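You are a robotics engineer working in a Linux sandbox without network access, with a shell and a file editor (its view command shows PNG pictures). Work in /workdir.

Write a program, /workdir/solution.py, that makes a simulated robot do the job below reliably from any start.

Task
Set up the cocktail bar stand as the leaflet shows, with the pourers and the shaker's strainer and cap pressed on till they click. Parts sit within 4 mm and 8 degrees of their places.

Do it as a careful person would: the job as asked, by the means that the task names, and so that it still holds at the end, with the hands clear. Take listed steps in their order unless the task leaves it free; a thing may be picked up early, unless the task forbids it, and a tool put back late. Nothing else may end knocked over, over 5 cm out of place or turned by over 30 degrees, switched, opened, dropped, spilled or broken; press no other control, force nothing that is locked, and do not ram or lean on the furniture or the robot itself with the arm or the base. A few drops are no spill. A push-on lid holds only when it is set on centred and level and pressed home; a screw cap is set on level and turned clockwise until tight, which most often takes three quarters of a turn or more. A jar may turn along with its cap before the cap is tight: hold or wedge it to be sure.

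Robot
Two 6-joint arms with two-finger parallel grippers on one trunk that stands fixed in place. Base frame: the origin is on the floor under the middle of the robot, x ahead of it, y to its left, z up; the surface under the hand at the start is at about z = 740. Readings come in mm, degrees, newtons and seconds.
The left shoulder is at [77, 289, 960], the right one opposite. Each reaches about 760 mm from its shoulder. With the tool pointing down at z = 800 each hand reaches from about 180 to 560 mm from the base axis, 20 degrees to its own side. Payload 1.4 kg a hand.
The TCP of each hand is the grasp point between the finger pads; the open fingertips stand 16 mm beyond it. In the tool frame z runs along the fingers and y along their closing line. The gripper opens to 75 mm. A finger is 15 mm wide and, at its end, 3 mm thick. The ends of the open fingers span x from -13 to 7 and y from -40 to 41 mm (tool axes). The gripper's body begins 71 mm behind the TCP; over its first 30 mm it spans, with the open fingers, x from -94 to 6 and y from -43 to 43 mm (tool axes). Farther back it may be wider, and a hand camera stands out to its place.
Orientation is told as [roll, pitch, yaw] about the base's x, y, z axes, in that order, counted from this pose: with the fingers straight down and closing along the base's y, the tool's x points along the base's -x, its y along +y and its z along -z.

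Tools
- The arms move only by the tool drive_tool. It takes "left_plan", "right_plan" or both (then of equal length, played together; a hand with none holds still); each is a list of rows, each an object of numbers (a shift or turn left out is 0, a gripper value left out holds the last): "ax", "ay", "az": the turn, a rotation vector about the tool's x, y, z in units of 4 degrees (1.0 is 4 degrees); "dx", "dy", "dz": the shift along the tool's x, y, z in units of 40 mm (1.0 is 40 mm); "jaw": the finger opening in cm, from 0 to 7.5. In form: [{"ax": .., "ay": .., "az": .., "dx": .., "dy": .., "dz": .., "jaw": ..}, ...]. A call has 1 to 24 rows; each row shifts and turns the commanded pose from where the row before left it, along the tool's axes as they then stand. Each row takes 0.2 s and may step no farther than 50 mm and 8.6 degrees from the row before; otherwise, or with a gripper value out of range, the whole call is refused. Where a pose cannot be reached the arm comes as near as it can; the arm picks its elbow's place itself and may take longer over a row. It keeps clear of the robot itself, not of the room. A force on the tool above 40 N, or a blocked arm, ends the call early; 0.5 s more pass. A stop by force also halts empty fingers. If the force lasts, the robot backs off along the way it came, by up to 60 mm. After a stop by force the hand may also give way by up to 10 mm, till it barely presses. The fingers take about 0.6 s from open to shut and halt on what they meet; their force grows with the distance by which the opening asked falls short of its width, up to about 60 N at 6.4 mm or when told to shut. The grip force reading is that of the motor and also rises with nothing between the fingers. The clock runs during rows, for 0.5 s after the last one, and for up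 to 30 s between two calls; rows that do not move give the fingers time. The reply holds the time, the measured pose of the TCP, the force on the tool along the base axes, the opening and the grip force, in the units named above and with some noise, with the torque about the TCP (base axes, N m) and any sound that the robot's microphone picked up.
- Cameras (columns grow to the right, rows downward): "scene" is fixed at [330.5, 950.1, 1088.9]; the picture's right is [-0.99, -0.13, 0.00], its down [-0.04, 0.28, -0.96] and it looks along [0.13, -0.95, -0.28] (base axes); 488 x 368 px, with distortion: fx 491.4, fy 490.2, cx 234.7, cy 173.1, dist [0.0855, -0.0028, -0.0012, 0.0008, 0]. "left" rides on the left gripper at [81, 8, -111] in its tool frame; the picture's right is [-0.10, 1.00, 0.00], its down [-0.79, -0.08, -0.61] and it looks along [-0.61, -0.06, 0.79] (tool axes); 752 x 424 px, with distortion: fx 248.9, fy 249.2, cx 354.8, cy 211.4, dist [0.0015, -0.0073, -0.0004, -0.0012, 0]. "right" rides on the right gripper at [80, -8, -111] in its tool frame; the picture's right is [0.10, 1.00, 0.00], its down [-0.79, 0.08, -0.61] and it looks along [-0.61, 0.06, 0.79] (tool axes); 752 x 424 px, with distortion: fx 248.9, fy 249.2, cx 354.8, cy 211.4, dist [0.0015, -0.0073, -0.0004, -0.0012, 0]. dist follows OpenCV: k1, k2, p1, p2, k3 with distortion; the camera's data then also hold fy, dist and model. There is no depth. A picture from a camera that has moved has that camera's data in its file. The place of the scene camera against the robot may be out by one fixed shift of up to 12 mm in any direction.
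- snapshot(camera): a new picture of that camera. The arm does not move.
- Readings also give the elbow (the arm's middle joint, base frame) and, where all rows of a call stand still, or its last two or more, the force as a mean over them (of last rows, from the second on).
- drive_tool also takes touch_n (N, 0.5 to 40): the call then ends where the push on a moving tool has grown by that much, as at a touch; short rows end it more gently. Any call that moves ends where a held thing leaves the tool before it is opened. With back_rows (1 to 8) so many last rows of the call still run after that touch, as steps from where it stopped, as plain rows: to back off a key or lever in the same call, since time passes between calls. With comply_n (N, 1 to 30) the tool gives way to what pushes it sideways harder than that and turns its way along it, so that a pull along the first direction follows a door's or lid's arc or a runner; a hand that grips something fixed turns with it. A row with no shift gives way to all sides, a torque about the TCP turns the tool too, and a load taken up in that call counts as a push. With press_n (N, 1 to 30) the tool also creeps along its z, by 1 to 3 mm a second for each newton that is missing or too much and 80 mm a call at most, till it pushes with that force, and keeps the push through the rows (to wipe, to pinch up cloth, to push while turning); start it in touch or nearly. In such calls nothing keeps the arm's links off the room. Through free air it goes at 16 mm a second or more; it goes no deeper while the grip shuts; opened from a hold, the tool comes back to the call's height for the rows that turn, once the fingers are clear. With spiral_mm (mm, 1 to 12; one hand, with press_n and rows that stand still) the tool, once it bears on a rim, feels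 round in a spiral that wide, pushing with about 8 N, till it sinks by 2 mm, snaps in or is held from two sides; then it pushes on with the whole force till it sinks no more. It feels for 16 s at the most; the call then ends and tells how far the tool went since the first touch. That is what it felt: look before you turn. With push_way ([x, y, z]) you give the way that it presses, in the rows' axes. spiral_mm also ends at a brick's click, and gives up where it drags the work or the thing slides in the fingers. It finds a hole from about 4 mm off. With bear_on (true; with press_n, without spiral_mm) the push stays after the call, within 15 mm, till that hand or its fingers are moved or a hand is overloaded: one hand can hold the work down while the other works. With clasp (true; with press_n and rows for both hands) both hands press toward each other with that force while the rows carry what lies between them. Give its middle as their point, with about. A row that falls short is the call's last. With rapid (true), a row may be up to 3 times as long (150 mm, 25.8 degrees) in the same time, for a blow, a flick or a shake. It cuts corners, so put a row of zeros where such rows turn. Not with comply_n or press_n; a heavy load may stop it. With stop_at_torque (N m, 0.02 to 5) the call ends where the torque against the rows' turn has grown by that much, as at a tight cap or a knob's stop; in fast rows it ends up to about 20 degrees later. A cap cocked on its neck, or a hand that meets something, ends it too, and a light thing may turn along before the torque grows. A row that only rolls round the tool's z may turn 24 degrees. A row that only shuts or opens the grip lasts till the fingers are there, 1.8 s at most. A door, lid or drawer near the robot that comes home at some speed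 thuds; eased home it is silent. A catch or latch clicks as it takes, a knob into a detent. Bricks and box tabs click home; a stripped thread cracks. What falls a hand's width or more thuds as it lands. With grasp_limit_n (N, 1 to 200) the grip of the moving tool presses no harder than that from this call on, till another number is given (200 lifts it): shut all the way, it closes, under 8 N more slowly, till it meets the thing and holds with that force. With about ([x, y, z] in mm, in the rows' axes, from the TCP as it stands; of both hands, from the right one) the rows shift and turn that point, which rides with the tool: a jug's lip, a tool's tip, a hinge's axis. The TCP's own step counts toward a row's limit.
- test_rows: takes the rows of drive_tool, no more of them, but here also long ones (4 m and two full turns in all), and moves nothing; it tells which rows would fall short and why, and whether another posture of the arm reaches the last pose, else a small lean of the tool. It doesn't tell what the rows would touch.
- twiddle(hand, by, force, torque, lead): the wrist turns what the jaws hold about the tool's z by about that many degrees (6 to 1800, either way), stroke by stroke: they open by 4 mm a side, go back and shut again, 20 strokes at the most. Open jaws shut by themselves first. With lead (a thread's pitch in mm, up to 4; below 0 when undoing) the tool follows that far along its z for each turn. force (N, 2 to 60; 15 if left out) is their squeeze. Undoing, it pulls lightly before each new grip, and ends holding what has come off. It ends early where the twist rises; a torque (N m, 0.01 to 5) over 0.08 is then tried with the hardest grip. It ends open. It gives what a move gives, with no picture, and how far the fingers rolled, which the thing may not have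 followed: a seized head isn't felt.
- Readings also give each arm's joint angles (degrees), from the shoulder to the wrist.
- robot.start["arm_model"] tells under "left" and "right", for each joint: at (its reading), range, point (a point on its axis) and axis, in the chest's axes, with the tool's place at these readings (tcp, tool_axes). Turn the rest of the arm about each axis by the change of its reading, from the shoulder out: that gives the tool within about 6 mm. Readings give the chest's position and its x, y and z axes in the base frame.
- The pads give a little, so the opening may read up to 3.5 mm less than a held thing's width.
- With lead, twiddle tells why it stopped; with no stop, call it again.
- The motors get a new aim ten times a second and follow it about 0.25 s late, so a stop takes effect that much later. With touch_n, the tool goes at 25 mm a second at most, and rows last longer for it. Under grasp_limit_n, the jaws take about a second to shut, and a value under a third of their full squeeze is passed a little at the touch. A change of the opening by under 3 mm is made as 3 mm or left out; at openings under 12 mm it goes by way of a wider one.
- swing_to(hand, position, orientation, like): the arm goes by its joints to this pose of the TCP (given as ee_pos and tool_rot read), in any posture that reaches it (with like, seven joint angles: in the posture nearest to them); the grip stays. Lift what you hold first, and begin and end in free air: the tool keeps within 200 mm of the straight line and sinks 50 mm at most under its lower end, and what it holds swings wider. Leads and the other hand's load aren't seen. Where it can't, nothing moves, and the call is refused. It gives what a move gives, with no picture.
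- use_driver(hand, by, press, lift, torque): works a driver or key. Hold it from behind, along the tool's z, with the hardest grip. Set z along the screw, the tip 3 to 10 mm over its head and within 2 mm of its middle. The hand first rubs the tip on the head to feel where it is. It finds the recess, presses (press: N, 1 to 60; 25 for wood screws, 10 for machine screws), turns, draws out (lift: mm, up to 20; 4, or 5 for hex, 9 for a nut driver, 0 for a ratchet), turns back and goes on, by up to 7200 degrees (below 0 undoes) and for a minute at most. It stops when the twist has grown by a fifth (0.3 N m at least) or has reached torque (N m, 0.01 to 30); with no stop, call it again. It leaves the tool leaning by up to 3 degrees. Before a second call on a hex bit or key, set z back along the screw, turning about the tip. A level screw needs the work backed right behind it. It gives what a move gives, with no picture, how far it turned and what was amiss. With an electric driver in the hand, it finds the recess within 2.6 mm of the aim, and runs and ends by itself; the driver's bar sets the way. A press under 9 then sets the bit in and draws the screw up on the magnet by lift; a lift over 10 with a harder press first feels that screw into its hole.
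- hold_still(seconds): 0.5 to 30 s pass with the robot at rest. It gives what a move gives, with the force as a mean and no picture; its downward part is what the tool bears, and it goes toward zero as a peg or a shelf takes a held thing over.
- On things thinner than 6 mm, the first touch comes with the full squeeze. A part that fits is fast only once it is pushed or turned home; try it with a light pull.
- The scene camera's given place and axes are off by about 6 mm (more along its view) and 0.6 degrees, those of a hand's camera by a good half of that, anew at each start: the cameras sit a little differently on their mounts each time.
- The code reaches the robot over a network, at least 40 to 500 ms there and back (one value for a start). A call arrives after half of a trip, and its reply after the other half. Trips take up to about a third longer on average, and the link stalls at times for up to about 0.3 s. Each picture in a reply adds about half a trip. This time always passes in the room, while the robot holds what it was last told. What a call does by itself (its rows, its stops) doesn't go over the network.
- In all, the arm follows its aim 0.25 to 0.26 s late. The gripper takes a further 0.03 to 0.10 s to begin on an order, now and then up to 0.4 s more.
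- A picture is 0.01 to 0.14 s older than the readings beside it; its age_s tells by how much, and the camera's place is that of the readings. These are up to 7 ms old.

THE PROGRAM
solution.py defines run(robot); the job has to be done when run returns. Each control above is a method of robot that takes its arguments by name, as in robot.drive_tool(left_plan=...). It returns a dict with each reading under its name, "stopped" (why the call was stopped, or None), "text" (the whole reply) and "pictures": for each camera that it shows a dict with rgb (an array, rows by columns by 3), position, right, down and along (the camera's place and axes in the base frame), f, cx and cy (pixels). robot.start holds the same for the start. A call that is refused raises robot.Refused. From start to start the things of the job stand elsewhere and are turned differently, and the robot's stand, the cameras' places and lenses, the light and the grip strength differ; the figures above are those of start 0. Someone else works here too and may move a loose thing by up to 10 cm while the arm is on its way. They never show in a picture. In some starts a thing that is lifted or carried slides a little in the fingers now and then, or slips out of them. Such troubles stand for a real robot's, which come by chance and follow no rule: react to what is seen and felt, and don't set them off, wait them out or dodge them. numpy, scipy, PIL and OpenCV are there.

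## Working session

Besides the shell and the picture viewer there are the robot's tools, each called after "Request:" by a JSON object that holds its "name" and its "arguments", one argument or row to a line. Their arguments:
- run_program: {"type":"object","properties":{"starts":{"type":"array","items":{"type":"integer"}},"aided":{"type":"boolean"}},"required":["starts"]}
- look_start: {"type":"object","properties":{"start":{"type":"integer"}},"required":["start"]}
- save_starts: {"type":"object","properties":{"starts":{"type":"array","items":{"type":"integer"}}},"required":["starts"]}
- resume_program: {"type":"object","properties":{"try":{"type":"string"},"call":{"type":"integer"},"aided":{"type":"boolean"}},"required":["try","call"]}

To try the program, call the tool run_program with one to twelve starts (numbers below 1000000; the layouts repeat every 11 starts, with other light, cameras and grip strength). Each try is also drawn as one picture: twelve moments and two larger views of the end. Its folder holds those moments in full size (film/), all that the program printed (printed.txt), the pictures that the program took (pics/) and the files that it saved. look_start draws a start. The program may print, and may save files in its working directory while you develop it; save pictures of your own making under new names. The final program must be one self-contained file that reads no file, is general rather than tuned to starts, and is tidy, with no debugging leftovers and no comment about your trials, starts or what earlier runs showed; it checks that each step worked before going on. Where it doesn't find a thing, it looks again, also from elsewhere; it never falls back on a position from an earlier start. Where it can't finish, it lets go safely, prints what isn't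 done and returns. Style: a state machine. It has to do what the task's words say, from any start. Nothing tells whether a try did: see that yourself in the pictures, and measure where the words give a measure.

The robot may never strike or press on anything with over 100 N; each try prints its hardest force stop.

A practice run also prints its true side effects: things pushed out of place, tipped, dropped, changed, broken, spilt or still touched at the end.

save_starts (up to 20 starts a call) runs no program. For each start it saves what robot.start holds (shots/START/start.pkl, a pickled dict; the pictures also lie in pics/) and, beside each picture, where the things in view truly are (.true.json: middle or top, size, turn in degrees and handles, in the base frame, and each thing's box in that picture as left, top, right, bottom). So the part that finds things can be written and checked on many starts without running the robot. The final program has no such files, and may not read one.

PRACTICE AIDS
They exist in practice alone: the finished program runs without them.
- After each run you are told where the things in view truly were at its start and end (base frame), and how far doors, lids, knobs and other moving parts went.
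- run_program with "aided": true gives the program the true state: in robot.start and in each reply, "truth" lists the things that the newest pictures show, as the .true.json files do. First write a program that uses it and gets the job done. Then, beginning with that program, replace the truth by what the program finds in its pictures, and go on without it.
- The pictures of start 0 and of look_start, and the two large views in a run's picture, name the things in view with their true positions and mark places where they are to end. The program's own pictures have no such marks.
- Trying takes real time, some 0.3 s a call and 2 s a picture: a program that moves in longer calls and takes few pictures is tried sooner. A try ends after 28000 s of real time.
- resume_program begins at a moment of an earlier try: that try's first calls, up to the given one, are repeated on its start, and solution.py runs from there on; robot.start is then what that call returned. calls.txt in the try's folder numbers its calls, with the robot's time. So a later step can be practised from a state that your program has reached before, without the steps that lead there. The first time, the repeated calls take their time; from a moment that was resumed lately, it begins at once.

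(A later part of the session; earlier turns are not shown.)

```bash
cd /workdir/dev; cat src/k_job.py src/h_plan.py
```

```text
# ---------------------------------------------------------------- the job

def side_grips(shape, height, leans, best=15, **options):
    return [side_grip(shape, height, lean, min(((lean - best) / 22) ** 2, 4), **options) for lean in leans]


def press_grips(shape, height, width):
    """The fingertips closed to `width` just over a shoulder of the part, so that they bear on it."""
    return [Grip(grip.held, width, grip.penalty) for grip in side_grips(shape, height, (0, 8, 16, 24, 32, 40), 8, pad=(2., 0., 16.))]


LOW_PAD = (-1., 0., 10.)
LEANS = (-20, -10, 0, 10, 20, 30, 40, 47)
GRIP_HEIGHTS = {BOTTLE: 42, JAR: 42, TIN: 84, JIGGER: 46, STRAINER: 40, CAP: 14, MUDDLER: 129, STIRRER: 141, PICK: 80}
GRIPS = {BOTTLE: side_grips(BOTTLE, 42, LEANS),
         JAR: side_grips(JAR, 42, LEANS),
         TIN: side_grips(TIN, 84, (*LEANS, 53)),
         JIGGER: side_grips(JIGGER, 46, LEANS),
         STRAINER: side_grips(STRAINER, 40, LEANS, pad=LOW_PAD),
         CAP: side_grips(CAP, 14, LEANS, pad=LOW_PAD),
         MUDDLER: side_grips(MUDDLER, 129, (*LEANS, 35)),
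         STIRRER: side_grips(STIRRER, 141, (0, 10, 20, 26, 32)) + side_grips(STIRRER, 72, (62, 68), pad=(-1., 0., 4.)),
         PICK: side_grips(PICK, 80, LEANS[2:], spare=7),
         POURER: side_grips(POURER, 19, (62, 70, 78), best=66, pad=(-3., 0., 10.), spare=8)
         + side_grips(POURER, 17.2, (90, 105, 120, 135), best=100, pad=LOW_PAD, spare=8)
         + side_grips(POURER, 17.2, (-90, -75, -60, -45), best=-80, pad=LOW_PAD, spare=8)
         + [end_grip(POURER, sign, 8) for sign in (1, -1)]}
FALLEN_GRIPS = {shape: side_grips(shape, height, (54, 61, 68, 90, 115, -90, -65), best=54, pad=LOW_PAD)
                for shape, height in GRIP_HEIGHTS.items()}
FALLEN_GRIPS[STIRRER] += side_grips(STIRRER, 72, (61, 68), best=64, pad=(-1., 0., 11.5))
# For a part that stays in its seat, to press it home or to turn it.
SEATED_GRIPS = {**GRIPS, POURER: press_grips(POURER, 32.5, 5), STRAINER: press_grips(STRAINER, 34, 28), CAP: press_grips(CAP, 27, 0)}


def nearest_pose(grip, body, axes):
    """Of the poses that hold `body` by this grip, the one that is turned least from `axes`."""
    spin = body.axes.T @ axes @ grip.held.axes
    return grip.poses(body, turn(np.arctan2(spin[1, 0] - spin[0, 1], spin[0, 0] + spin[1, 1]) * UP))


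class Entry:
    """How a foot gets past a rim: it is set down tilted and `short` of the middle, drawn on to `drag`, and righted.

    It is drawn with `pull` newtons and pushed down with `push`. Later tries aim off by multiples of `stride`.
    The part is in once it has sunk by the share `enough` of the socket's depth.
    """

    def __init__(self, tilt, short, drag, pull, push, stride, enough=.5):
        self.tilt, self.short, self.drag, self.pull, self.push, self.stride = np.radians(tilt), short, drag, pull, push, stride
        self.enough = enough

    def path(self, held, axes, mouth, way):
        """The tool's poses from the touch on the rim onward, and the foot's force in each."""
        rows = np.cumsum([0, 5, 3 + int(self.tilt / .05), 2])
        keys = [(-self.short, 0, self.tilt, 0, .3), (self.drag, -1, self.tilt, 1, .3), (self.drag, -4, 0, .6, 1), (0, -6, 0, 0, 1)]
        ahead, height, tilt, pull, push = (np.interp(np.arange(rows[-1] + 1), rows, key)[:, None] for key in np.array(keys).T)
        axes = turn(tilt * np.cross(UP, way)) @ axes
        return mouth + ahead * way + height * UP - axes @ held.foot, axes, pull * self.pull * way - push * self.push * UP


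WELL, COVER = Entry(8, 3, 6, 1.2, 4, 3), Entry(8, -3, -6, -.6, 3, 3)
CORK, PIN = Entry(20, 3, 3.5, .4, 2.5, 3.5, .36), Entry(0, 0, 0, 0, 1, 1.5)


class Step:
    """One part to seat: in a hole of the stand, or on the part of an earlier step. `depth` is how far it sinks."""

    def __init__(self, name, kind, entry, depth, base=None):
        self.name, self.kind, self.entry, self.depth, self.base = name, KINDS[kind], entry, depth, base


STEPS = {step.name: step for step in (
    *(Step(colour, colour, WELL, 14) for colour in ('orange', 'green', 'red')),
    *(Step(f'{colour} pourer', 'pourer', CORK, 11.5, colour) for colour in ('orange', 'green', 'red')),
    Step('tin', 'tin', WELL, 12), Step('strainer', 'strainer', COVER, 9, 'tin'), Step('cap', 'cap', COVER, 11.5, 'strainer'),
    Step('jigger', 'jigger', WELL, 10), Step('jar', 'jar', WELL, 12),
    Step('stirrer', 'stirrer', PIN, 27), Step('muddler', 'muddler', WELL, 22),
    *(Step(hole, 'pick', PIN, 26) for hole in PICK_HOLES))}


def stack_on(name):
    """The names of a step and of those whose parts ride on its part."""
    return [name] + [above for step in STEPS.values() if step.base == name for above in stack_on(step.name)]


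def seat_of(world, step):
    if step.base:
        rim = (world.seated(step.base) or seat_of(world, STEPS[step.base])).body
    elif step.entry is PIN:
        inner = STAND_HOLES[step.name][2]
        outer = inner + COLLAR_WIDTH
        rim = Body(Shape([(0, outer), (COLLAR_HEIGHT, outer)], [(COLLAR_HEIGHT, outer), (COLLAR_HEIGHT, inner)]),
                   world.stand.hole(step.name))
    else:
        rim = None
    mouth = rim.at(rim.shape.length) if rim else world.stand.hole(step.name)
    return Spot(Body(step.kind.shape, mouth - step.depth * UP, UP, -world.stand.axes[:, 0]), step.depth, rim)


def present_spot(part):
    spot = Spot(part.body)
    if not part.body.lies and part.body.foot[2] > TABLE + 2:
        spot.rise = 34
    return spot


def table_spots(world, part, upright, lying):
    """Places on the bare table, near the arms and away from its edges, where a part can be put down."""
    kind, solids = part.kind, world.solids(part)
    x, y, _ = world.stand.origin
    cells = world.free_cells(((x - 205, x + 20), (y - 440, y + 441)), 20) * [1, 1, 0]
    room = np.min([solid.distance(cells + (TABLE + 15) * UP) for solid in solids], axis=0) - kind.shape.radius
    reach = np.array([norm((cells - arm_base(side))[:, :2]) for side in SIGN])
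    poses = [kind.resting(False, TABLE)] * upright + [kind.resting(True, TABLE, yaw) for yaw in np.arange(12 * lying) * np.pi / 6]
    bodies = []
    for off in (np.abs(reach[0] - 330), np.abs(reach[1] - 330), reach.max(0) - 330):
        worth = np.minimum(room, 90) - .4 * off - 1000 * (room < 30)
        for _ in range(2):
            cell = cells[worth.argmax()]
            worth -= 100 * (norm(cells - cell) < 90)
            bodies += [pose.moved(shift=cell) for pose in poses]
    return [Spot(body) for body in bodies if min(solid.distance(body.balls()[:, :3]).min() for solid in solids) > 15]


def routes(world, step, part, staged):
    """The direct way of a part to its seat, or the ways that may put it down in between for a new grip."""
    shape, solids, lying = part.kind.shape, world.obstacles(part), part.body.lies
    grips, spots = GRIPS[shape] + (FALLEN_GRIPS.get(shape, []) if lying else []), [seat_of(world, step)]
    if staged:
        spots += table_spots(world, part, shape.stands, lying)
        if shape is POURER:
            grips += [grip for arm in world.arms for grip in fingertip_grips(arm, part.body, solids)]
        if shape is PICK:
            spots += [seat_of(world, STEPS[hole]) for hole in PICK_HOLES if hole != step.name and not world.seated(hole)]
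    return Route(world.arms, grips, spots, solids)


def pick_cost(world, part, solids):
    """The cost of the easiest way to take a part from among these solids."""
    grips = GRIPS[part.kind.shape] + FALLEN_GRIPS.get(part.kind.shape, []) * part.body.lies
    if part.kind.shape is POURER:
        grips += [grip for arm in world.arms for grip in fingertip_grips(arm, part.body, solids)]
    return min(stance_costs(arm, grip, present_spot(part), solids).min() for arm in world.arms for grip in grips)


def walled_in(world, part):
    """Whether the parts that go on the stand before this one will make it much harder to pick up."""
    if world.stand.distance(part.body.middle) > 170:
        return False
    earlier = itertools.takewhile(lambda step: step.kind is not part.kind, STEPS.values())
    now = world.obstacles(part)
    later = now + [seat_of(world, step).body for step in earlier]
    return pick_cost(world, part, later) > pick_cost(world, part, now) + 4


def in_the_way(world, part):
    """The loose parts that make this one much harder to pick up, and that can be stood elsewhere."""
    solids = world.obstacles(part)
    cost = pick_cost(world, part, solids)
    return [other for other in world.parts
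            if other is not part and not other.seat and other.kind.shape.stands and other.body.distance(part.body.middle) < 130
            and pick_cost(world, part, [solid for solid in solids if solid is not other.body]) < cost - 15]


# ---------------------------------------------------------------- choosing how to hold a part

SPINS = turn(np.radians(np.arange(0, 360, 10))[:, None] * UP)


class Grip:
    """A way to hold a part: the part in the tool's frame, its width between the pads, and a penalty."""

    def __init__(self, held, width, penalty, spare=9.):
        self.held, self.width, self.penalty = held, width, penalty
        self.opening = min(width + 2 * spare, 75)
        self.balls = hand_balls(self.opening, width)

    def holding(self, held):
        """The same grip, with the part as it has come to sit in it."""
        return Grip(held, self.width, 0., (self.opening - self.width) / 2)

    def poses(self, body, spins=SPINS):
        """The tool's poses that hold `body` so, for each spin about the body's axis."""
        axes = body.axes @ spins @ self.held.axes.T
        return body.foot - axes @ self.held.foot, axes


def side_grip(shape, height, lean, penalty, pad=(-3., 0., 7.), spare=9.):
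    """The pads on the part's sides at `height`, the fingers leaning by `lean` degrees from its axis."""
    down = np.array([np.sin(np.radians(lean)), 0, np.cos(np.radians(lean))])
    width = 2 * shape.radius_at(height + np.arange(-8, 9)).max()
    return Grip(Body(shape, pad + height * down, -down, np.cross([0, 1, 0], down)), width, penalty, spare)


def end_grip(shape, sign, penalty):
    """The pads on the two ends of a short part."""
    axis = np.array([0., sign, 0.])
    return Grip(Body(shape, [0, 0, 10.5] - axis * shape.length / 2, axis, (1, 0, 0)), shape.length, penalty)


class Spot:
    """Where a part is or may be put. In a socket it sinks by `depth`; `rim` is the socket's body, if it has one."""

    def __init__(self, body, depth=0, rim=None):
        self.body, self.depth, self.rim = body, depth, rim
        self.rise = depth + 19 if depth else 14


def hover_height(body, grip, axes):
    """How far the open hand must rise from its grip to be above the part."""
    top = (body.at([0, body.shape.length])[:, 2] + body.shape.radius * norm(body.axis[:2])).max()
    return np.maximum(top - (body.foot - axes @ grip.held.foot)[..., 2] + 28, 30)


def awkwardness(arm, tcp, axes, rise, balls, solids):
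    """For each tool pose, how awkward it is to come down to it from `rise` higher; infinite where the arm can't."""
    tcp, axes = tcp + np.array([0, .35, 1])[:, None, None] * rise * UP, np.array([axes] * 3)
    joints = arm.joints_for(tcp, axes)
    room = joint_room(joints).min(0)
    good = (room > -.3) & (axes[0, :, 2, 2] < -.15)
    costs = np.full(len(good), np.inf)
    if good.any():
        gap, height = clearance(solids, arm.side, joints[:, good].reshape(-1, 6), tcp[:, good].reshape(-1, 3),
                                axes[:, good].reshape(-1, 3, 3), balls)
        gap, height = gap.reshape(3, -1).min(0), height.reshape(3, -1).min(0)
        posture = (joints[0, good, 4] / 1.) ** 2 + (joints[0, good, 5] / 1.8) ** 2 + 30 * axes[0, good, 2, 1] ** 2
        tightness = 14 / gap.clip(2) + 4 * (2 - gap).clip(0) + 2 * (2 - height).clip(0) + 6 * (-height).clip(0)
        stretch = 12 / room[good].clip(1.5) + 6 * (1.5 - room[good]).clip(0)
        costs[good] = np.where((gap > -6) & (height > -3.5), stretch + tightness + posture, np.inf)
    return costs


def foot_out_of_sight(arm, grip):
    """The cost of holding a part so that its foot is near the picture's border or beyond."""
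    eye, axes = arm.calibration.mount[arm.side]
    _, low, ahead = (grip.held.foot - eye) @ axes
    return max(np.degrees(np.arctan2(abs(low) - grip.held.shape.profile[0, 1], ahead)) - 32, 0) ** 2 / 2


def stance_costs(arm, grip, spot, solids):
    """For each spin, the cost of taking or leaving a part at a spot."""
    tcp, axes = grip.poses(spot.body)
    rise = np.maximum(hover_height(spot.body, grip, axes), spot.rise)[:, None]
    costs = awkwardness(arm, tcp, axes, rise, grip.balls, solids) + grip.penalty / 2
    good = np.isfinite(costs)
    if good.any():
        # The spot should be in the camera's sight; a socket is best seen from the front.
        if spot.depth:
            marks = spot.body.at(spot.depth + 3) + (spot.body.shape.profile[0, 1] + 3) * heading(np.arange(4) * np.pi / 2)
        else:
            marks = spot.body.at(np.array([.4, .9]) * spot.body.shape.length) + 6 * UP
        eyes = tcp[good] + (spot.rise if spot.depth else rise[good]) * UP + axes[good] @ arm.calibration.mount[arm.side][0]
        hidden = hidden_by(solids, np.repeat(eyes, len(marks), axis=0), np.tile(marks, (len(eyes), 1)))
        costs[good] += 8 * hidden.reshape(len(eyes), -1).mean(1)
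        if spot.depth:
            costs[good] += 2 - 2 * unit((eyes - spot.body.foot)[:, :2]) @ spot.body.front[:2] + foot_out_of_sight(arm, grip)
    return costs


def fingertip_grips(arm, body, solids):
    """A grip at any slant on the collar of a lying pourer, for fetching it out of a tight corner."""
    collar, balls = body.at(17.5), hand_balls(37, 20)

    def costs(axes, depth):
        skew = np.degrees(np.arcsin(np.abs(axes[..., 1] @ body.axis).clip(0, 1)))
        penalty = 3 + (skew / 14) ** 2 + (depth - 10.5) ** 2 / 2 + 1000 * (skew > 50)
        return awkwardness(arm, collar - depth[:, None] * axes[..., 2], axes, 40, balls, solids) + penalty, penalty, skew

    axes = turn(RNG.normal(0, .3, (6000, 1)) * heading(RNG.uniform(0, 7, 6000))) @ tool_axes(
        np.arctan2(*(collar - arm_base(arm.side))[1::-1]) + RNG.uniform(-2.2, 2.2, 6000), RNG.uniform(-.3, .9, 6000))
    depth = RNG.uniform(10.5, 13, 6000)
    for spread in (.08, .04, .02):
        best = np.argsort(costs(axes, depth)[0])[:8]
        axes = np.vstack([axes[best], turn(RNG.normal(0, spread, (400, 3))) @ np.repeat(axes[best], 50, axis=0)])
        depth = np.r_[depth[best], np.repeat(depth[best], 50) + RNG.normal(0, .4, 400)].clip(10, 13)
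    cost, penalty, skew = costs(axes, depth)
    return [Grip(body.seen_from(collar - depth[k] * axes[k, :, 2], axes[k]), 20 + .15 * skew[k], 2 * penalty[k], 8.5 - .075 * skew[k])
            for k in np.argsort(cost)[:1] if cost[k] < 1000]


class Route:
    """The cheapest chain of picks and puts that gets a part to its seat, by way of spare spots if need be."""

    STEP = 8.

    def __init__(self, arms, grips, spots, solids):
        """The first spot is the seat. A bottle that doesn't face as the seat's body does has to be turned there."""
        self.ways = [(arm, grip) for arm in arms for grip in grips]
        self.spots, self.solids = spots, solids
        self.costs = np.array([self.table(spot) for spot in spots])
        turns = np.arange(len(SPINS))
        self.plus, self.minus = (turns[:, None] + turns) % len(turns), (turns[:, None] - turns) % len(turns)
        # to_go[spot, k]: the cost from a part at that spot with its front at spin k; in_hand[way, k] likewise.
        self.to_go = np.full((len(spots), len(turns)), np.inf)
        self.to_go[0] = (spots[0].body.shape is BOTTLE) * (turns > 0) * (12 + 2 * np.minimum(turns, len(turns) - turns))
        for _ in range(4):
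            self.in_hand = self.onward()
            self.to_go[1:] = self.STEP + (self.costs[1:, :, None] + self.in_hand[:, self.minus]).min((1, 3))

    def stop_short(self):
        """Go only as far as a spare spot for now."""
        self.to_go[0] = np.inf
        self.in_hand = self.onward()
        return self

    def onward(self):
        return (self.costs[:, :, None] + self.to_go[:, None, self.plus]).min((0, 3))

    def table(self, spot):
        return np.array([stance_costs(arm, grip, spot, self.solids) for arm, grip in self.ways])

    def first_pick(self, spot, noise):
        """Cost, arm, grip and spin for taking the part where it is."""
        costs = self.table(spot) + self.in_hand[:, self.minus[0]]
        way, spin = np.unravel_index((costs + noise * RNG.random(costs.shape)).argmin(), costs.shape)
        return costs[way, spin], *self.ways[way], SPINS[spin]

    def next_put(self, arm, grip, noise):
        """Cost, spot and spin for a part that is held by `grip`, whose front is the part's."""
        costs = np.array([stance_costs(arm, grip, spot, self.solids) for spot in self.spots]) + self.to_go
        spot, spin = np.unravel_index((costs + noise * RNG.random(costs.shape)).argmin(), costs.shape)
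        return costs[spot, spin], self.spots[spot], SPINS[spin]
```

```bash
cd /workdir/dev; cat src/i_world.py src/g_room.py
```

```text
# ---------------------------------------------------------------- what the robot knows of the table

# Tool poses of the left arm (x, y, z, yaw, lean), high above all parts; the right arm's are their mirror images.
PARK = (230, 540, 990, 20, 10)
FIRST_LOOKS = [(420, 520, 960, -20, 12), (560, 230, 965, -25, 25), (440, 300, 950, -75, 0), (440, 120, 960, -10, 12),
               (400, 40, 960, 45, 20), (270, 60, 970, -20, 0), (330, 200, 990, -20, 35), (280, 300, 950, -60, -10)]
OPEN_HAND = hand_balls(75)


def own_pose(side, x, y, z, yaw, lean):
    return np.array([x, SIGN[side] * y, z], float), tool_axes(SIGN[side] * np.radians(yaw), np.radians(lean))


class Part:
    """A part that has been found. `seat` names the step whose place it has taken, and `done` says that it needs no more."""

    def __init__(self, kind, body):
        self.kind, self.body, self.seat, self.done = kind, body, None, False


class World:
    def __init__(self, robot):
        self.stand = Board(STAND_SIZE, STAND_HOLES, STAND_RINGS)
        self.calibration = Calibration(robot.start, self.stand)
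        self.arms = [Arm(robot, side, self.calibration) for side in SIGN]
        self.fixtures, self.parts, self.lost, self.strayed, self.lenses = [], [], [], set(), {}
        self.rack = self.leaflet = self.active = self.area = None

    def solids(self, but=None):
        return self.fixtures + [part.body for part in self.parts if part is not but]

    def seated(self, name):
        return next((part for part in self.parts if part.seat == name), None)

    def obstacles(self, but=None):
        return self.solids(but) + [PLATFORM, TRUNK, *ARM_POSTS]

    def clicks(self):
        return sum(arm.clicks for arm in self.arms)

    def use(self, arm):
        """Only one arm is over the table at a time."""
        if self.active not in (None, arm):
            self.park()
        self.active = arm

    def park(self):
        self.travel(self.active, *own_pose(self.active.side, *PARK), jaw=75)

    def travel(self, arm, tcp, axes, part=None, held=None, jaw=None):
        """Go to a pose by a clear way. `held` is `part` in the tool's frame."""
        self.use(arm)
        if arm.rows > 100:
            with contextlib.suppress(arm.robot.Refused):
                arm.rest()
        balls = hand_balls(min(arm.opening, jaw or 75))
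        if held is not None:
            balls = np.vstack([balls, held.balls()])
        arm.follow(find_path(arm, arm.joints_for(tcp, axes), self.obstacles(part), balls, held), 40 if held is None else 24, jaw)

    # ------------------------------------------------------------ looking

    def fit_stand(self, view, but=None, held=None):
        """How the stand, with the parts that are seated on it, lies in a view."""
        riders = [part.body for part in self.parts if part.seat and part is not but]
        others = [solid for solid in self.solids(but)[1:] if solid not in riders]
        if held is not None:
            others.append(held.carried(*self.calibration.tool(view.side, view.joints)))
        return self.calibration.fit_stand(view, riders, others)

    def move_stand(self, x, y, yaw):
        origin, axes = self.stand.origin, self.stand.axes
        self.stand.put(x, y, yaw)
        for part in self.parts:
            if part.seat:
                part.body = part.body.moved(self.stand.axes @ axes.T, self.stand.origin - origin, origin)

    def follow_stand(self, views, but=None, held=None):
        """Move the stand, with its parts, if the views show it clearly better elsewhere. Tells whether they do."""
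        def fits():
            return np.array([np.r_[twist, found] for twist, _, found in (self.fit_stand(view, but, held) for view in views)])

        origin, level, yaw = self.stand.origin, self.stand.origin[2], self.stand.yaw
        before, grid = fits()[:, 6].mean(), floor_grid([(middle - 300, middle + 300) for middle in origin[:2]])
        self.move_stand(*place_board(Board(STAND_SIZE, STAND_HOLES, STAND_RINGS), grid, overhead(views, grid, [(level, None)])[level, None],
                                     norm((grid - origin)[..., :2]) < 120, yaw + np.radians(np.arange(-21, 22, 1.5))))
        rough = fits()
        twist = np.average(rough[:, :6], axis=0, weights=rough[:, 6] ** 3 + 1e-9)
        self.move_stand(*(self.stand.origin + twist[3:])[:2], self.stand.yaw + twist[2])
        moved = fits()[:, 6].mean() > 1.2 * before + .06 and norm(self.stand.origin - origin) + 150 * abs(self.stand.yaw - yaw) > 6
        say('    follow stand', moved, round(before, 2), fits()[:, 6].mean().round(2), self.stand.origin - origin, round(57.3 * (self.stand.yaw - yaw), 1))  #dbg
        if not moved:
            self.move_stand(*origin[:2], yaw)
        return moved

    def viewpoints(self, targets, count, earlier=(), distances=(190, 280), height=30, sides=None):
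        """Arms and tool poses that together show the target points best, given the earlier views."""
        choices = []
        for arm in self.arms:
            aim = targets[RNG.integers(len(targets), size=1500)]
            yaw = np.arctan2(*(aim - arm_base(arm.side)).T[1::-1]) + RNG.uniform(-1.9, 1.9, len(aim))
            axes = tool_axes(yaw, RNG.uniform(-.2, .8, len(aim)))
            eye = aim - RNG.uniform(*distances, (len(aim), 1)) * (axes @ unit(np.array([-.27, 0, 1])))
            place, mount = self.calibration.mount[arm.side]
            tcp = eye - axes @ place
            joints = arm.joints_for(tcp, axes)
            good = np.flatnonzero((joint_room(joints) > 4) & (tcp[:, 2] > TABLE + height) & (sides is None or sides(eye)))[:250]
            gaps, heights = clearance(self.obstacles(), arm.side, joints[good], tcp[good], axes[good], OPEN_HAND)
            good = good[(gaps > 30) & (heights > height)]
            good = good[~hidden_by(self.solids(), eye[good], aim[good] + 32 * unit(eye - aim)[good])]
            for k in good:
                lens = self.lenses[arm.side]
                lens.eye, lens.axes = eye[k], axes[k] @ mount
                choices.append((arm, tcp[k], axes[k], eye[k], view_weight(lens, targets)))
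        if not choices:
            return []
        eyes, weights = np.array([choice[3] for choice in choices]), np.array([choice[4] for choice in choices])
        cover = sum((view_weight(view, targets) for view in earlier), np.full(len(targets), .5))
        worth, chosen = np.array([1 + .2 * (choice[0] is self.active) for choice in choices]), []
        for _ in range(count):
            best = (worth * (1 / cover - 1 / (cover + weights)).sum(1)).argmax()
            chosen.append(choices[best][:3])
            cover = cover + weights[best]
            worth *= np.minimum(norm(eyes - eyes[best]) / 120, 1)
        return sorted(chosen, key=lambda choice: (choice[0] is not self.active, choice[0].side, choice[1][1] * -SIGN[choice[0].side]))

    def look_at(self, targets, count, **options):
        views = []
        for arm, tcp, axes in self.viewpoints(targets, count, **options):
            with contextlib.suppress(OutOfReach):
                self.travel(arm, tcp, axes, jaw=75)
                views.append(arm.look())
        return views

    def calibrate(self, views):
        """Learn from each view that shows the stand, beginning with those that show it best."""
        def shown(view):
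            points = self.stand.edges(view.eye)[0]
            return (view.shows(points) / norm(points - view.eye)).sum()

        rest = sorted(views, key=shown, reverse=True)
        for _ in range(2):
            for view in list(rest):
                self.calibration.pose_view(view)
                twist, information, found = self.fit_stand(view)
                if found > .4:
                    self.calibration.add(view, twist, information)
                    self.calibration.update(3 if len(self.calibration.sightings[view.side]) < 3 else 1)
                    rest.remove(view)
                view.cache.clear()
        self.calibration.update()
        for view in views:
            self.calibration.pose_view(view)

    def survey(self, scatter):
        """Learn the arms' errors, and find the stand, the rack, the leaflet and the parts."""
        views = []
        self.use(self.arms[1])
        for arm in self.arms:
            arm.rest()
        for arm in self.arms:
            for pose in FIRST_LOOKS + scatter * RNG.uniform(-1, 1, np.shape(FIRST_LOOKS)) * [1, 2, 0, .5, .2]:
                self.travel(arm, *own_pose(arm.side, *pose), jaw=75)
                views.append(arm.look())
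            self.calibration.fit_mount(views[-len(FIRST_LOOKS):])
            for view in views[-len(FIRST_LOOKS):]:
                view.mask_hand(*self.calibration.mount[arm.side])
                self.calibration.pose_view(view)
            self.lenses[arm.side] = copy.copy(views[-1])
        self.calibration.guess_stand(views)
        self.calibrate(views)
        if min(map(len, self.calibration.sightings.values())) < 3:
            raise Trouble('the stand was not found')
        self.rack, self.leaflet = find_rack(views, self.stand), find_leaflet(views, self.stand)
        self.fixtures = [self.stand, self.rack, self.leaflet, *find_bystanders(views, self.stand)]
        x, y, _ = self.stand.origin
        self.area = (x - 330, 800), (y - 620, y + 620)
        more = self.look_at(self.free_cells(self.area, 24), 14, earlier=views, distances=(280, 350), height=165)
        self.calibrate(more)
        self.find([Posture(kind, kind.lies) for kind in KINDS.values()], views + more, self.area, 1.5)
        self.lost = [(kind, None) for kind in KINDS.values() if self.missing(kind)]

    def lose(self, part):
        """The part is not where it was thought to be."""
        self.parts.remove(part)
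        self.lost.append((part.kind, part.body.middle))
        self.strayed.add(part.kind)

    def search(self, kind, near):
        """Look for a missing part, however it rests: near where it last was, and then all over the table."""
        areas, views, missing = [(self.area, 14)], [], self.missing(kind)
        if near is not None:
            areas[:0] = [([(middle - reach, middle + reach) for middle in near[:2]], count) for reach, count in ((130, 5), (270, 7))]
        postures = [Posture(kind, lying, board, .9 if kind in self.strayed else .4)
                    for board in (None, self.stand, self.rack) for lying in (False, True)
                    if lying or kind.shape.stands or not (board or kind.lies)]
        for area, count in areas:
            cells = self.free_cells(area, 24)
            if len(cells) and self.missing(kind) >= max(missing, 1):
                height = 165 if kind.floor > TABLE else 110
                views += self.look_at(cells, count, earlier=views, distances=(height + 90, height + 170), height=height)
                for view in views[-count:]: keep(view, 'search_' + kind.name, area=area)  #dbg
                self.find(postures, views, area, np.inf)

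    def free_cells(self, area, step):
        """Points just over the table in front of the leaflet."""
        cells = np.mgrid[slice(*area[0], step), slice(*area[1], step), TABLE + 15:TABLE + 16].reshape(3, -1).T
        reach = np.min([norm(cells - arm_base(side)) for side in SIGN], axis=0)
        return cells[(reach < 740) & (self.leaflet.local(cells)[:, 2] > 10 - 200 * (np.abs(self.leaflet.local(cells)[:, 1]) > 220))]

    def missing(self, kind):
        return kind.count - sum(part.kind is kind for part in self.parts)

    def has_room(self, kind, body):
        """Whether a part can be there without being inside something else. The leaflet's pale border mimics a lying stirrer."""
        balls, (_, sideways, ahead) = body.balls()[:, :3], self.leaflet.local(body.middle)
        solids = [solid for solid in self.solids() if body.lies or kind.floor == TABLE or solid is not self.rack]
        return ((ahead > 28 * (kind.shape is STIRRER) or abs(sideways) > 220)
                and all(solid.distance(balls).min() > -3 and body.distance(solid.middle) > 0 for solid in solids))

    def look_closely(self, kind, body):
        views = []
        for distances in ((180, 270), (260, 400)):
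            if len(views) < 3:
                views += self.look_at(body.at(kind.heights[-1:]), 3 - len(views), distances=distances, height=110)
        return views

    def find(self, postures, views, area, trusted):
        """Add the missing parts that the views show. One that scores less than `trusted` must be borne out by close views."""
        candidates, refuted = find_parts(views, postures, area, self.solids()), []
        while candidates:
            score, kind, body = candidates.pop(0)
            if score < .35 or not self.missing(kind) or refuted.count(kind) > 2 or not self.has_room(kind, body):
                continue
            say('  candidate', kind.name, body.middle, body.axis, round(score, 2), truth(kind, body))  #dbg
            if score < trusted:
                rivals = [other for other in candidates if other[1] is kind and norm(other[2].middle - body.middle) < kind.shape.length / 2 + 10]
                candidates = [other for other in candidates if not any(other is rival for rival in rivals)]
                close = self.look_closely(kind, body)
                bodies = [body] + [other[2] for other in rivals[:8] if other[0] > .6 * score and self.has_room(*other[1:])]
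                score, body = max((confirm(close, kind, body, self.solids()) for body in bodies), key=lambda fit: fit[0])
                say('  confirmed', round(score, 2), body.middle, body.axis, truth(kind, body))  #dbg
            if score > .33 and self.has_room(kind, body):
                self.parts.append(Part(kind, find_label(views, body, self.solids()) if kind.shape is BOTTLE else body))
            else:
                refuted.append(kind)


# ---------------------------------------------------------------- keeping clear

# The robot's own body, with the margin that the robot keeps from it.
PLATFORM = Board((400, 862, 92), {}).put(-28, 0, 0, floor=777)
ARM_POSTS = [Body(Shape([(0, 65), (290, 65)]), arm_base(side) - 105 * UP) for side in SIGN]
TRUNK = Body(Shape([(0, 130), (600, 130)]), [-120, 0, 800])
FAR = 40.


def clearance(solids, side, joints, tcp, axes, balls):
    """For each pose, the least distance (up to FAR) from the hand's balls to the solids, and to the table."""
    links = forward(side, joints)[2][:, 1:]
    centres = np.concatenate([tcp[:, None] + balls[:, :3] @ axes.transpose(0, 2, 1), links], 1)
    radii = np.r_[balls[:, 3], 48, 42]
    gaps = np.full(len(tcp), FAR)
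    for solid in solids:
        pose, ball = np.nonzero(((centres - solid.middle) ** 2).sum(-1) < (solid.reach + FAR + radii) ** 2)
        np.minimum.at(gaps, pose, solid.distance(centres[pose, ball]) - radii[ball])
    return gaps, (centres[..., 2] - radii).min(1) - TABLE


def find_path(arm, goal, solids, balls, held=None):
    """Corners of a joint path that keeps clear, with a margin that grows away from its ends."""
    if not joint_room(goal) > -1:
        raise OutOfReach(f'a place is out of the {arm.side} arm\'s reach')
    ends = np.array([arm.read, goal])
    end_tcp, end_axes = arm.tool(ends)
    end_gaps, end_heights = clearance(solids, arm.side, ends, end_tcp, end_axes, balls)
    cruise = np.clip(end_heights.min() - 5, 115, 165)

    def cost(paths):
        share = np.linspace(0, 1, 36 // (paths.shape[1] - 1) + 1)[1:, None]
        joints = (paths[:, :-1, None] * (1 - share) + paths[:, 1:, None] * share).reshape(-1, 6)
        tcp, axes = arm.tool(joints)
        gaps, heights = clearance(solids, arm.side, joints, tcp, axes, balls)
        away = tcp[:, None] - end_tcp
        short = ((end_gaps - 1 + .25 * norm(away)).min(1).clip(None, 30) - gaps).clip(0)
        # Away from its ends a path also clears a part that may have been moved since it was seen.
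        short += .4 * ((end_heights - 2 + .8 * norm(away[..., :2])).min(1).clip(None, cruise) - heights).clip(0)
        if held is not None:
            short += 100 * ((end_axes @ held.axis)[:, 2].min() - .1 - (axes @ held.axis)[:, 2]).clip(0)
        short = short.reshape(len(paths), -1)
        return short.max(1) + short.mean(1), norm(np.diff(paths, axis=1) * [1, 1, 1, .5, .5, .3]).sum(1)

    best, (least, _) = ends, cost(ends[None])
    least = least[0]
    mean, spread = np.array([[0, 0, 60., 0]] * 2), np.array([[40, 40, 50, .15]] * 2)
    for _ in range(6):
        if least < 1:
            break
        offsets = mean + spread * RNG.normal(size=(50, 2, 4))
        axes = turn((offsets[..., 3:] * end_axes[:, :, 1]).reshape(-1, 3)).reshape(-1, 2, 3, 3) @ end_axes
        corners = arm.joints_for(end_tcp + offsets[..., :3], axes)
        good = joint_room(corners).min(1) > 2
        if not good.any():
            mean, spread = .7 * mean, 1.2 * spread
            continue
        paths = np.array([[ends[0], *pair, ends[1]] for pair in corners[good]])
        short, length = cost(paths)
        order = np.argsort(short + length)
        if short[order[0]] < least:
            best, least = paths[order[0]], short[order[0]]
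        mean = offsets[good][order[:5]].mean(0)
    if least > 12:
        raise OutOfReach(f'no clear way for the {arm.side} arm')
    return best[1:]
```

```bash
cd /workdir/dev; cat src/e_find.py
```

```text
# ---------------------------------------------------------------- finding the parts

CELL = 3


def view_weight(view, points):
    return view.shows(points) * np.minimum(300 / norm(points - view.eye), 1.3) ** 2


def floor_grid(area):
    """Points over ((x0, x1), (y0, y1)); x grows with the column and y with the row."""
    return np.mgrid[area[0][0]:area[0][1]:CELL, area[1][0]:area[1][1]:CELL, 0:1][..., 0].T.astype(np.float32)


def overhead(views, grid, wanted):
    """Maps of the grid, averaged over the views. `wanted` holds (level, colour); without colour it is the edges."""
    totals, weights = dict.fromkeys(wanted, 0.), {level: .3 for level, _ in wanted}
    for view in views:
        for level in weights:
            points = grid + np.float32(level * UP)
            pixels, weight = view.project(points), np.float32(view_weight(view, points))[..., None]
            weights[level] = weights[level] + weight
            for colour in {colour for at, colour in wanted if at == level}:
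                image = sample(view.likeness(colour), pixels) if colour else edge_field(sample(view.contrast(), pixels))
                totals[level, colour] = totals[level, colour] + weight * image
        view.cache.clear()
    return {key: total / weights[key[0]] for key, total in totals.items()}


def match_outline(field, points, ways):
    """How well level edges, given about their origin, fit an overhead edge map at each cell."""
    reach = int(np.abs(points[:, :2]).max() / CELL) + 2
    kernel = np.zeros((2 * reach + 1, 2 * reach + 1, 2), np.float32)
    column, row = (points[:, :2] / CELL).round().astype(int).T + reach
    np.add.at(kernel, (row, column), -doubled(ways) / len(points))
    return sum(cv2.filter2D(cv2.GaussianBlur(field[..., k], (0, 0), .6), -1, kernel[..., k]) for k in (0, 1))


def best_cell(grid, score_at, settings):
    """The x, y and setting with the highest score."""
    scores = np.array([score_at(setting) for setting in settings])
    k, row, column = np.unravel_index(scores.argmax(), scores.shape)
    return *grid[row, column, :2], settings[k]


def place_board(board, grid, edges, weight, yaws):
    """The x, y and yaw with which a board, given at the origin, best fits an overhead edge map."""
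    points, ways = board.edges(UP)
    return best_cell(grid, lambda yaw: weight * match_outline(edges, points @ turn(-yaw * UP), ways @ turn(-yaw * UP)), yaws)


def find_rack(views, stand):
    rack = Board(RACK_SIZE, RACK_HOLES)
    grid, level = floor_grid(((250, 800), (-700, 700))), TABLE + rack.thickness
    maps = overhead(views, grid, [(level, None), (level, 'pine')])
    pine = cv2.blur(maps[level, 'pine'], (25, 25)) * (stand.distance(grid + level * UP) > 35)
    return rack.put(*place_board(rack, grid, maps[level, None], pine ** .5, np.radians(np.arange(-60, 61, 1.5))))


def find_leaflet(views, stand):
    """The leaflet leans back behind the stand; its foot is where the table ends and paper begins."""
    grid = floor_grid(((stand.origin[0] + 50, 1000), (-700, 700)))
    paper = overhead(views, grid, [(TABLE, 'paper')])[TABLE, 'paper']
    patch = floor_grid(((-240, 241), (-240, 241)))

    def score_at(yaw):
        back, left = np.moveaxis(patch @ turn(yaw * UP), -1, 0)[:2]
        inside = (back > 0) & (np.abs(left) < LEAFLET_SIZE[1] / 2)
        return cv2.filter2D(paper, -1, np.float32((2. * inside - 1) * (np.abs(back) < 20) * (np.abs(left) < 235)))

    x, y, yaw = best_cell(grid, score_at, np.radians(np.arange(-30, 31, 2)))
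    leaflet = Board(LEAFLET_SIZE, {})
    leaflet.axes = turn(yaw * UP) @ turn([0, LEAFLET_LEAN - np.pi / 2, 0])
    leaflet.origin = [x, y, TABLE] + leaflet.axes[:, 0] * leaflet.half[0]
    return leaflet


def find_bystanders(views, stand):
    """The low round things near the table's two ends, each as a drum that covers it."""
    drums = []
    for side in (-1, 1):
        grid = floor_grid(((300, 800), sorted(stand.origin[1] + side * np.array([380, 680]))))
        edges = overhead(views, grid, [(TABLE + 18, None)])[TABLE + 18, None]
        out = heading(np.linspace(0, 2 * np.pi, 160, endpoint=False))
        x, y, radius = best_cell(grid, lambda radius: match_outline(edges, radius * out, np.cross(UP, out)), np.arange(44, 66, 2))
        drums.append(Body(Shape([(0, radius + 3), (30, radius + 3)]), [x, y, TABLE]))
    return drums


class Posture:
    """A way in which a kind of part may rest: on the table or in the rack, or else on top of `board`."""

    def __init__(self, kind, lying, board=None, likelihood=1.):
        self.kind, self.board, self.floor = kind, board, board.origin[2] if board else TABLE if lying else kind.floor
        self.likelihood = 1. if lying == kind.lies and not board else likelihood
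        self.slim = lying and kind.floor == RACK_FLOOR
        yaws = np.arange(0, 360 if lying else 1, 6 if self.slim else 15)
        self.bodies = [kind.resting(lying, self.floor, yaw) for yaw in np.radians(yaws)]
        self.levels = [round(z / 2) * 2 for z in self.bodies[0].at(kind.heights)[:, 2]]
        self.rim = 0 if lying else kind.rim
        self.lowest_seen = TABLE + RACK_SIZE[2] - 4 if self.floor == RACK_FLOOR else self.floor - 5

    def bodies_at(self, spot, boards):
        """The ways to rest at a spot. A slim part is swung about its head, so that it may be propped on a board's edge."""
        for body in self.bodies:
            body = body.moved(shift=spot)
            if self.slim:
                top = self.kind.heights[-1]
                head, heights = body.at(top), np.linspace(1, top - 12, 24)
                swings = turn(np.radians(np.arange(-16, 50, 2))[:, None] * unit(np.cross(UP, body.axis)))
                points = head + (heights - top)[:, None] * (swings @ body.axis)[:, None]
                gaps = np.min([points[..., 2] - TABLE] + [board.distance(points) for board in boards], axis=0)
                clear = (gaps > body.shape.radius_at(heights) - 1.5).all(1)
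                body = body.moved(swings[clear.argmax()], 0, head) if clear.any() else body
            yield body


def likely_spots(views, postures, area, solids):
    """For each posture the places where the views agree on the part's colour and on its rim."""
    grid, spots = floor_grid(area), {}
    wanted = [(level, posture.kind.colour) for posture in postures for level in posture.levels]
    maps = overhead(views, grid, wanted + [(posture.levels[-1], None) for posture in postures if posture.rim])
    for posture in postures:
        kind = posture.kind
        colour = np.mean([maps[level, kind.colour] for level in posture.levels], axis=0)
        score = cv2.GaussianBlur(colour, (0, 0), .3 + kind.shape.radius / 10)
        if posture.rim:
            out = heading(np.linspace(0, 2 * np.pi, 90, endpoint=False))
            score = (.3 + score) * match_outline(maps[posture.levels[-1], None], posture.rim * out, np.cross(UP, out))
        else:
            score = score - .8 * cv2.GaussianBlur(colour, (0, 0), 3 + kind.shape.radius / 2)
        for solid in solids:
            score *= solid.distance(grid + (posture.lowest_seen + 17) * UP) > 5
        if posture.board:
            score *= posture.board.under(grid)
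        peaks = (score == cv2.dilate(score, np.ones((9, 9)))) & (score > .02)
        spots[posture] = grid[peaks][np.argsort(-score[peaks])[:5 + 2 * kind.count]]
    return spots


def find_parts(views, postures, area, solids):
    """Candidates (score, kind, body), best first, from colour and outline in several views. A sure one scores 1."""
    trials = [(posture, body) for posture, spots in likely_spots(views, postures, area, solids).items()
              for spot in spots for body in posture.bodies_at(spot, [solid for solid in solids if isinstance(solid, Board)])]
    if not trials:
        return []
    shifts = np.mgrid[-8:8.1:2, -8:8.1:2, 0:1].reshape(3, -1).T
    closeness = np.array([view_weight(view, np.array([body.at(posture.kind.heights[-1]) for posture, body in trials]))
                          for view in views])
    closeness *= closeness >= np.sort(closeness, axis=0)[-min(6, len(views))]
    totals, weights = np.zeros((len(trials), len(shifts))), np.full(len(trials), .4)
    for view, close in zip(views, closeness):
        for k in np.flatnonzero(close):
            posture, body = trials[k]
            kind, (points, ways) = posture.kind, body.edges(view.eye)
            seen = view.shows(points) & (points[:, 2] > posture.lowest_seen)
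            if seen.sum() > 10:
                weight = close[k] * seen.mean()
                pixels = view.project(points[seen]) + (view.project(body.middle + shifts) - view.project(body.middle))[:, None]
                outline = dot(sample(view.edge_field(1.5), pixels), doubled(view.normals(points[seen], ways[seen]))).mean(1)
                colour = sample(view.likeness(kind.colour), view.project(body.at(kind.heights) + shifts[:, None])).mean((1, 2))
                totals[k] += weight * outline.clip(0) * (.3 + colour) / kind.sure
                weights[k] += weight
        view.cache.clear()
    return sorted(((score.max() * posture.likelihood, posture.kind, body.moved(shift=shifts[score.argmax()]))
                   for score, (posture, body) in zip(totals / weights[:, None], trials)), key=lambda found: -found[0])


def find_label(views, bottle, solids, trust=0.):
    """The bottle, facing the way in which its side is paler than the glass above and below. `trust` is that in its old front."""
    angles = np.radians(np.arange(360))
    out = heading(angles) @ bottle.axes.T
    label, glass = (bottle.at(heights)[:, None] + bottle.shape.radius * out for heights in (LABEL_HEIGHTS, GLASS_HEIGHTS))
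    votes, weights, points = 0., .05, label[::6]
    for view in views:
        weight = view_weight(view, points) * (dot(out, unit(view.eye - points)) - .2).clip(0) ** 2
        weight[weight > 0] *= ~hidden_by(solids, view.eye, points[weight > 0], 3)
        inside, outside = (np.log(sample(view.rgb, view.project(rows))[..., 2] / view.wood[2] + .05) for rows in (label, glass))
        votes += weight.min(0) * np.tanh(4 * (np.percentile(inside, 65, axis=0) - np.median(outside, axis=0) - .55))
        weights += weight.min(0)
    cover = np.tanh((LABEL_REACH - np.abs(wrap(angles[:, None] - angles))) / .05)
    score = cover @ (votes / weights) + .02 * np.cos(angles[:, None] - angles) @ (1 / (1 + weights)) + trust * np.cos(angles)
    return Body(bottle.shape, bottle.foot, bottle.axis, out[score.argmax()])


def fit_body(view, body, spread, pivot, hidden, blurs=(3, 2, 1.2)):
    """Fit a part's outline in one view. Gives the body, what the view tells of its pose, and the share found."""
    def edges(rotation, shift):
        points, ways = body.moved(rotation, shift, pivot).edges(view.eye)
        good = view.shows(points)
        good[good] = ~hidden(points[good])
        return points[good], ways[good]

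    twist, information, found = fit_edges(view, edges, pivot, spread, blurs)
    return body.twisted(twist, pivot), information, found


def spread_along(axes, turns, shifts):
    """A covariance of turn and shift, from their sizes along the columns of `axes`."""
    both = np.kron(np.eye(2), axes)
    return both @ np.diag(np.r_[turns, shifts] ** 2) @ both.T


def resting_spread(body, loose=1.):
    """How far a resting part may be from where it is thought to be."""
    turns = [.02 * loose, .02 * loose, .15] if body.lies else [.004, .004, .001] if body.shape.stands else [.03, .03, .001]
    return spread_along(np.eye(3), np.multiply(turns, loose), [4 * loose, 4 * loose, .7 * loose ** (1 + body.lies)])


def in_sight(view, points, solids):
    return view.shows(points) & ~hidden_by(solids, view.eye, points)


def sight(view, kind, body, solids, spread):
    """A resting part in a close view: its body, the doubt that is left, and how well it shows (0 if it doesn't)."""
    pivot = body.at(kind.heights[-1])
    seen, information, _ = fit_body(view, body, spread, pivot, lambda points: hidden_by(solids, view.eye, points), (4, 3, 2, 1.2))
    points, ways = seen.edges(view.eye)
    good, shift = in_sight(view, points, solids), (seen.at(kind.heights[-1]) - pivot)[:2]
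    if good.sum() < 8 or shift @ np.linalg.solve(spread[3:5, 3:5], shift) > 3.5 ** 2:
        say('    sight none', good.sum(), shift)  #dbg
        return body, spread, 0.
    outline = dot(sample(view.edge_field(1.2), view.project(points[good])), doubled(view.normals(points[good], ways[good])))
    score = outline.sum() / max(good.sum(), len(good) / 3)
    if kind.shape is STIRRER:
        # Any straight edge mimics the rod, so the ball has to show too.
        ball = norm(points[good] - seen.at(kind.heights[-1])) < 9
        score = min(score, outline[ball].sum() / max(ball.sum(), 8))
    score *= np.clip(view.colour_fill(seen, kind.colour, .4) / .4, 0, 1)
    say('    sight', seen.middle - body.middle, ang(seen.axes @ body.axes.T), round(score, 2), truth(kind, seen))  #dbg
    keep(view, 'sight_' + kind.name, body=seen, was=body, solids=solids)  #dbg
    return seen, np.linalg.inv(np.linalg.inv(spread) + information), score * (score > .09)


def confirm(views, kind, body, solids):
    """Fit a part in each view, within what the ones before allow. Gives how well they show it (0 unless two do) and its body."""
    def fit(order, loose):
        now, spread, scores = body, resting_spread(body, loose), []
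        for view in order:
            seen, left, score = sight(view, kind, now, solids, spread)
            if score:
                now, spread = seen, left + np.diag([.004] * 3 + [2., 2., 1.5]) ** 2
                scores.append(score)
        return sum(scores) * (len(scores) > 1), now

    return max((fit(views[k:] + views[:k], loose) for k in range(max(len(views), 1)) for loose in (1, 2)), key=lambda fit: fit[0])
```

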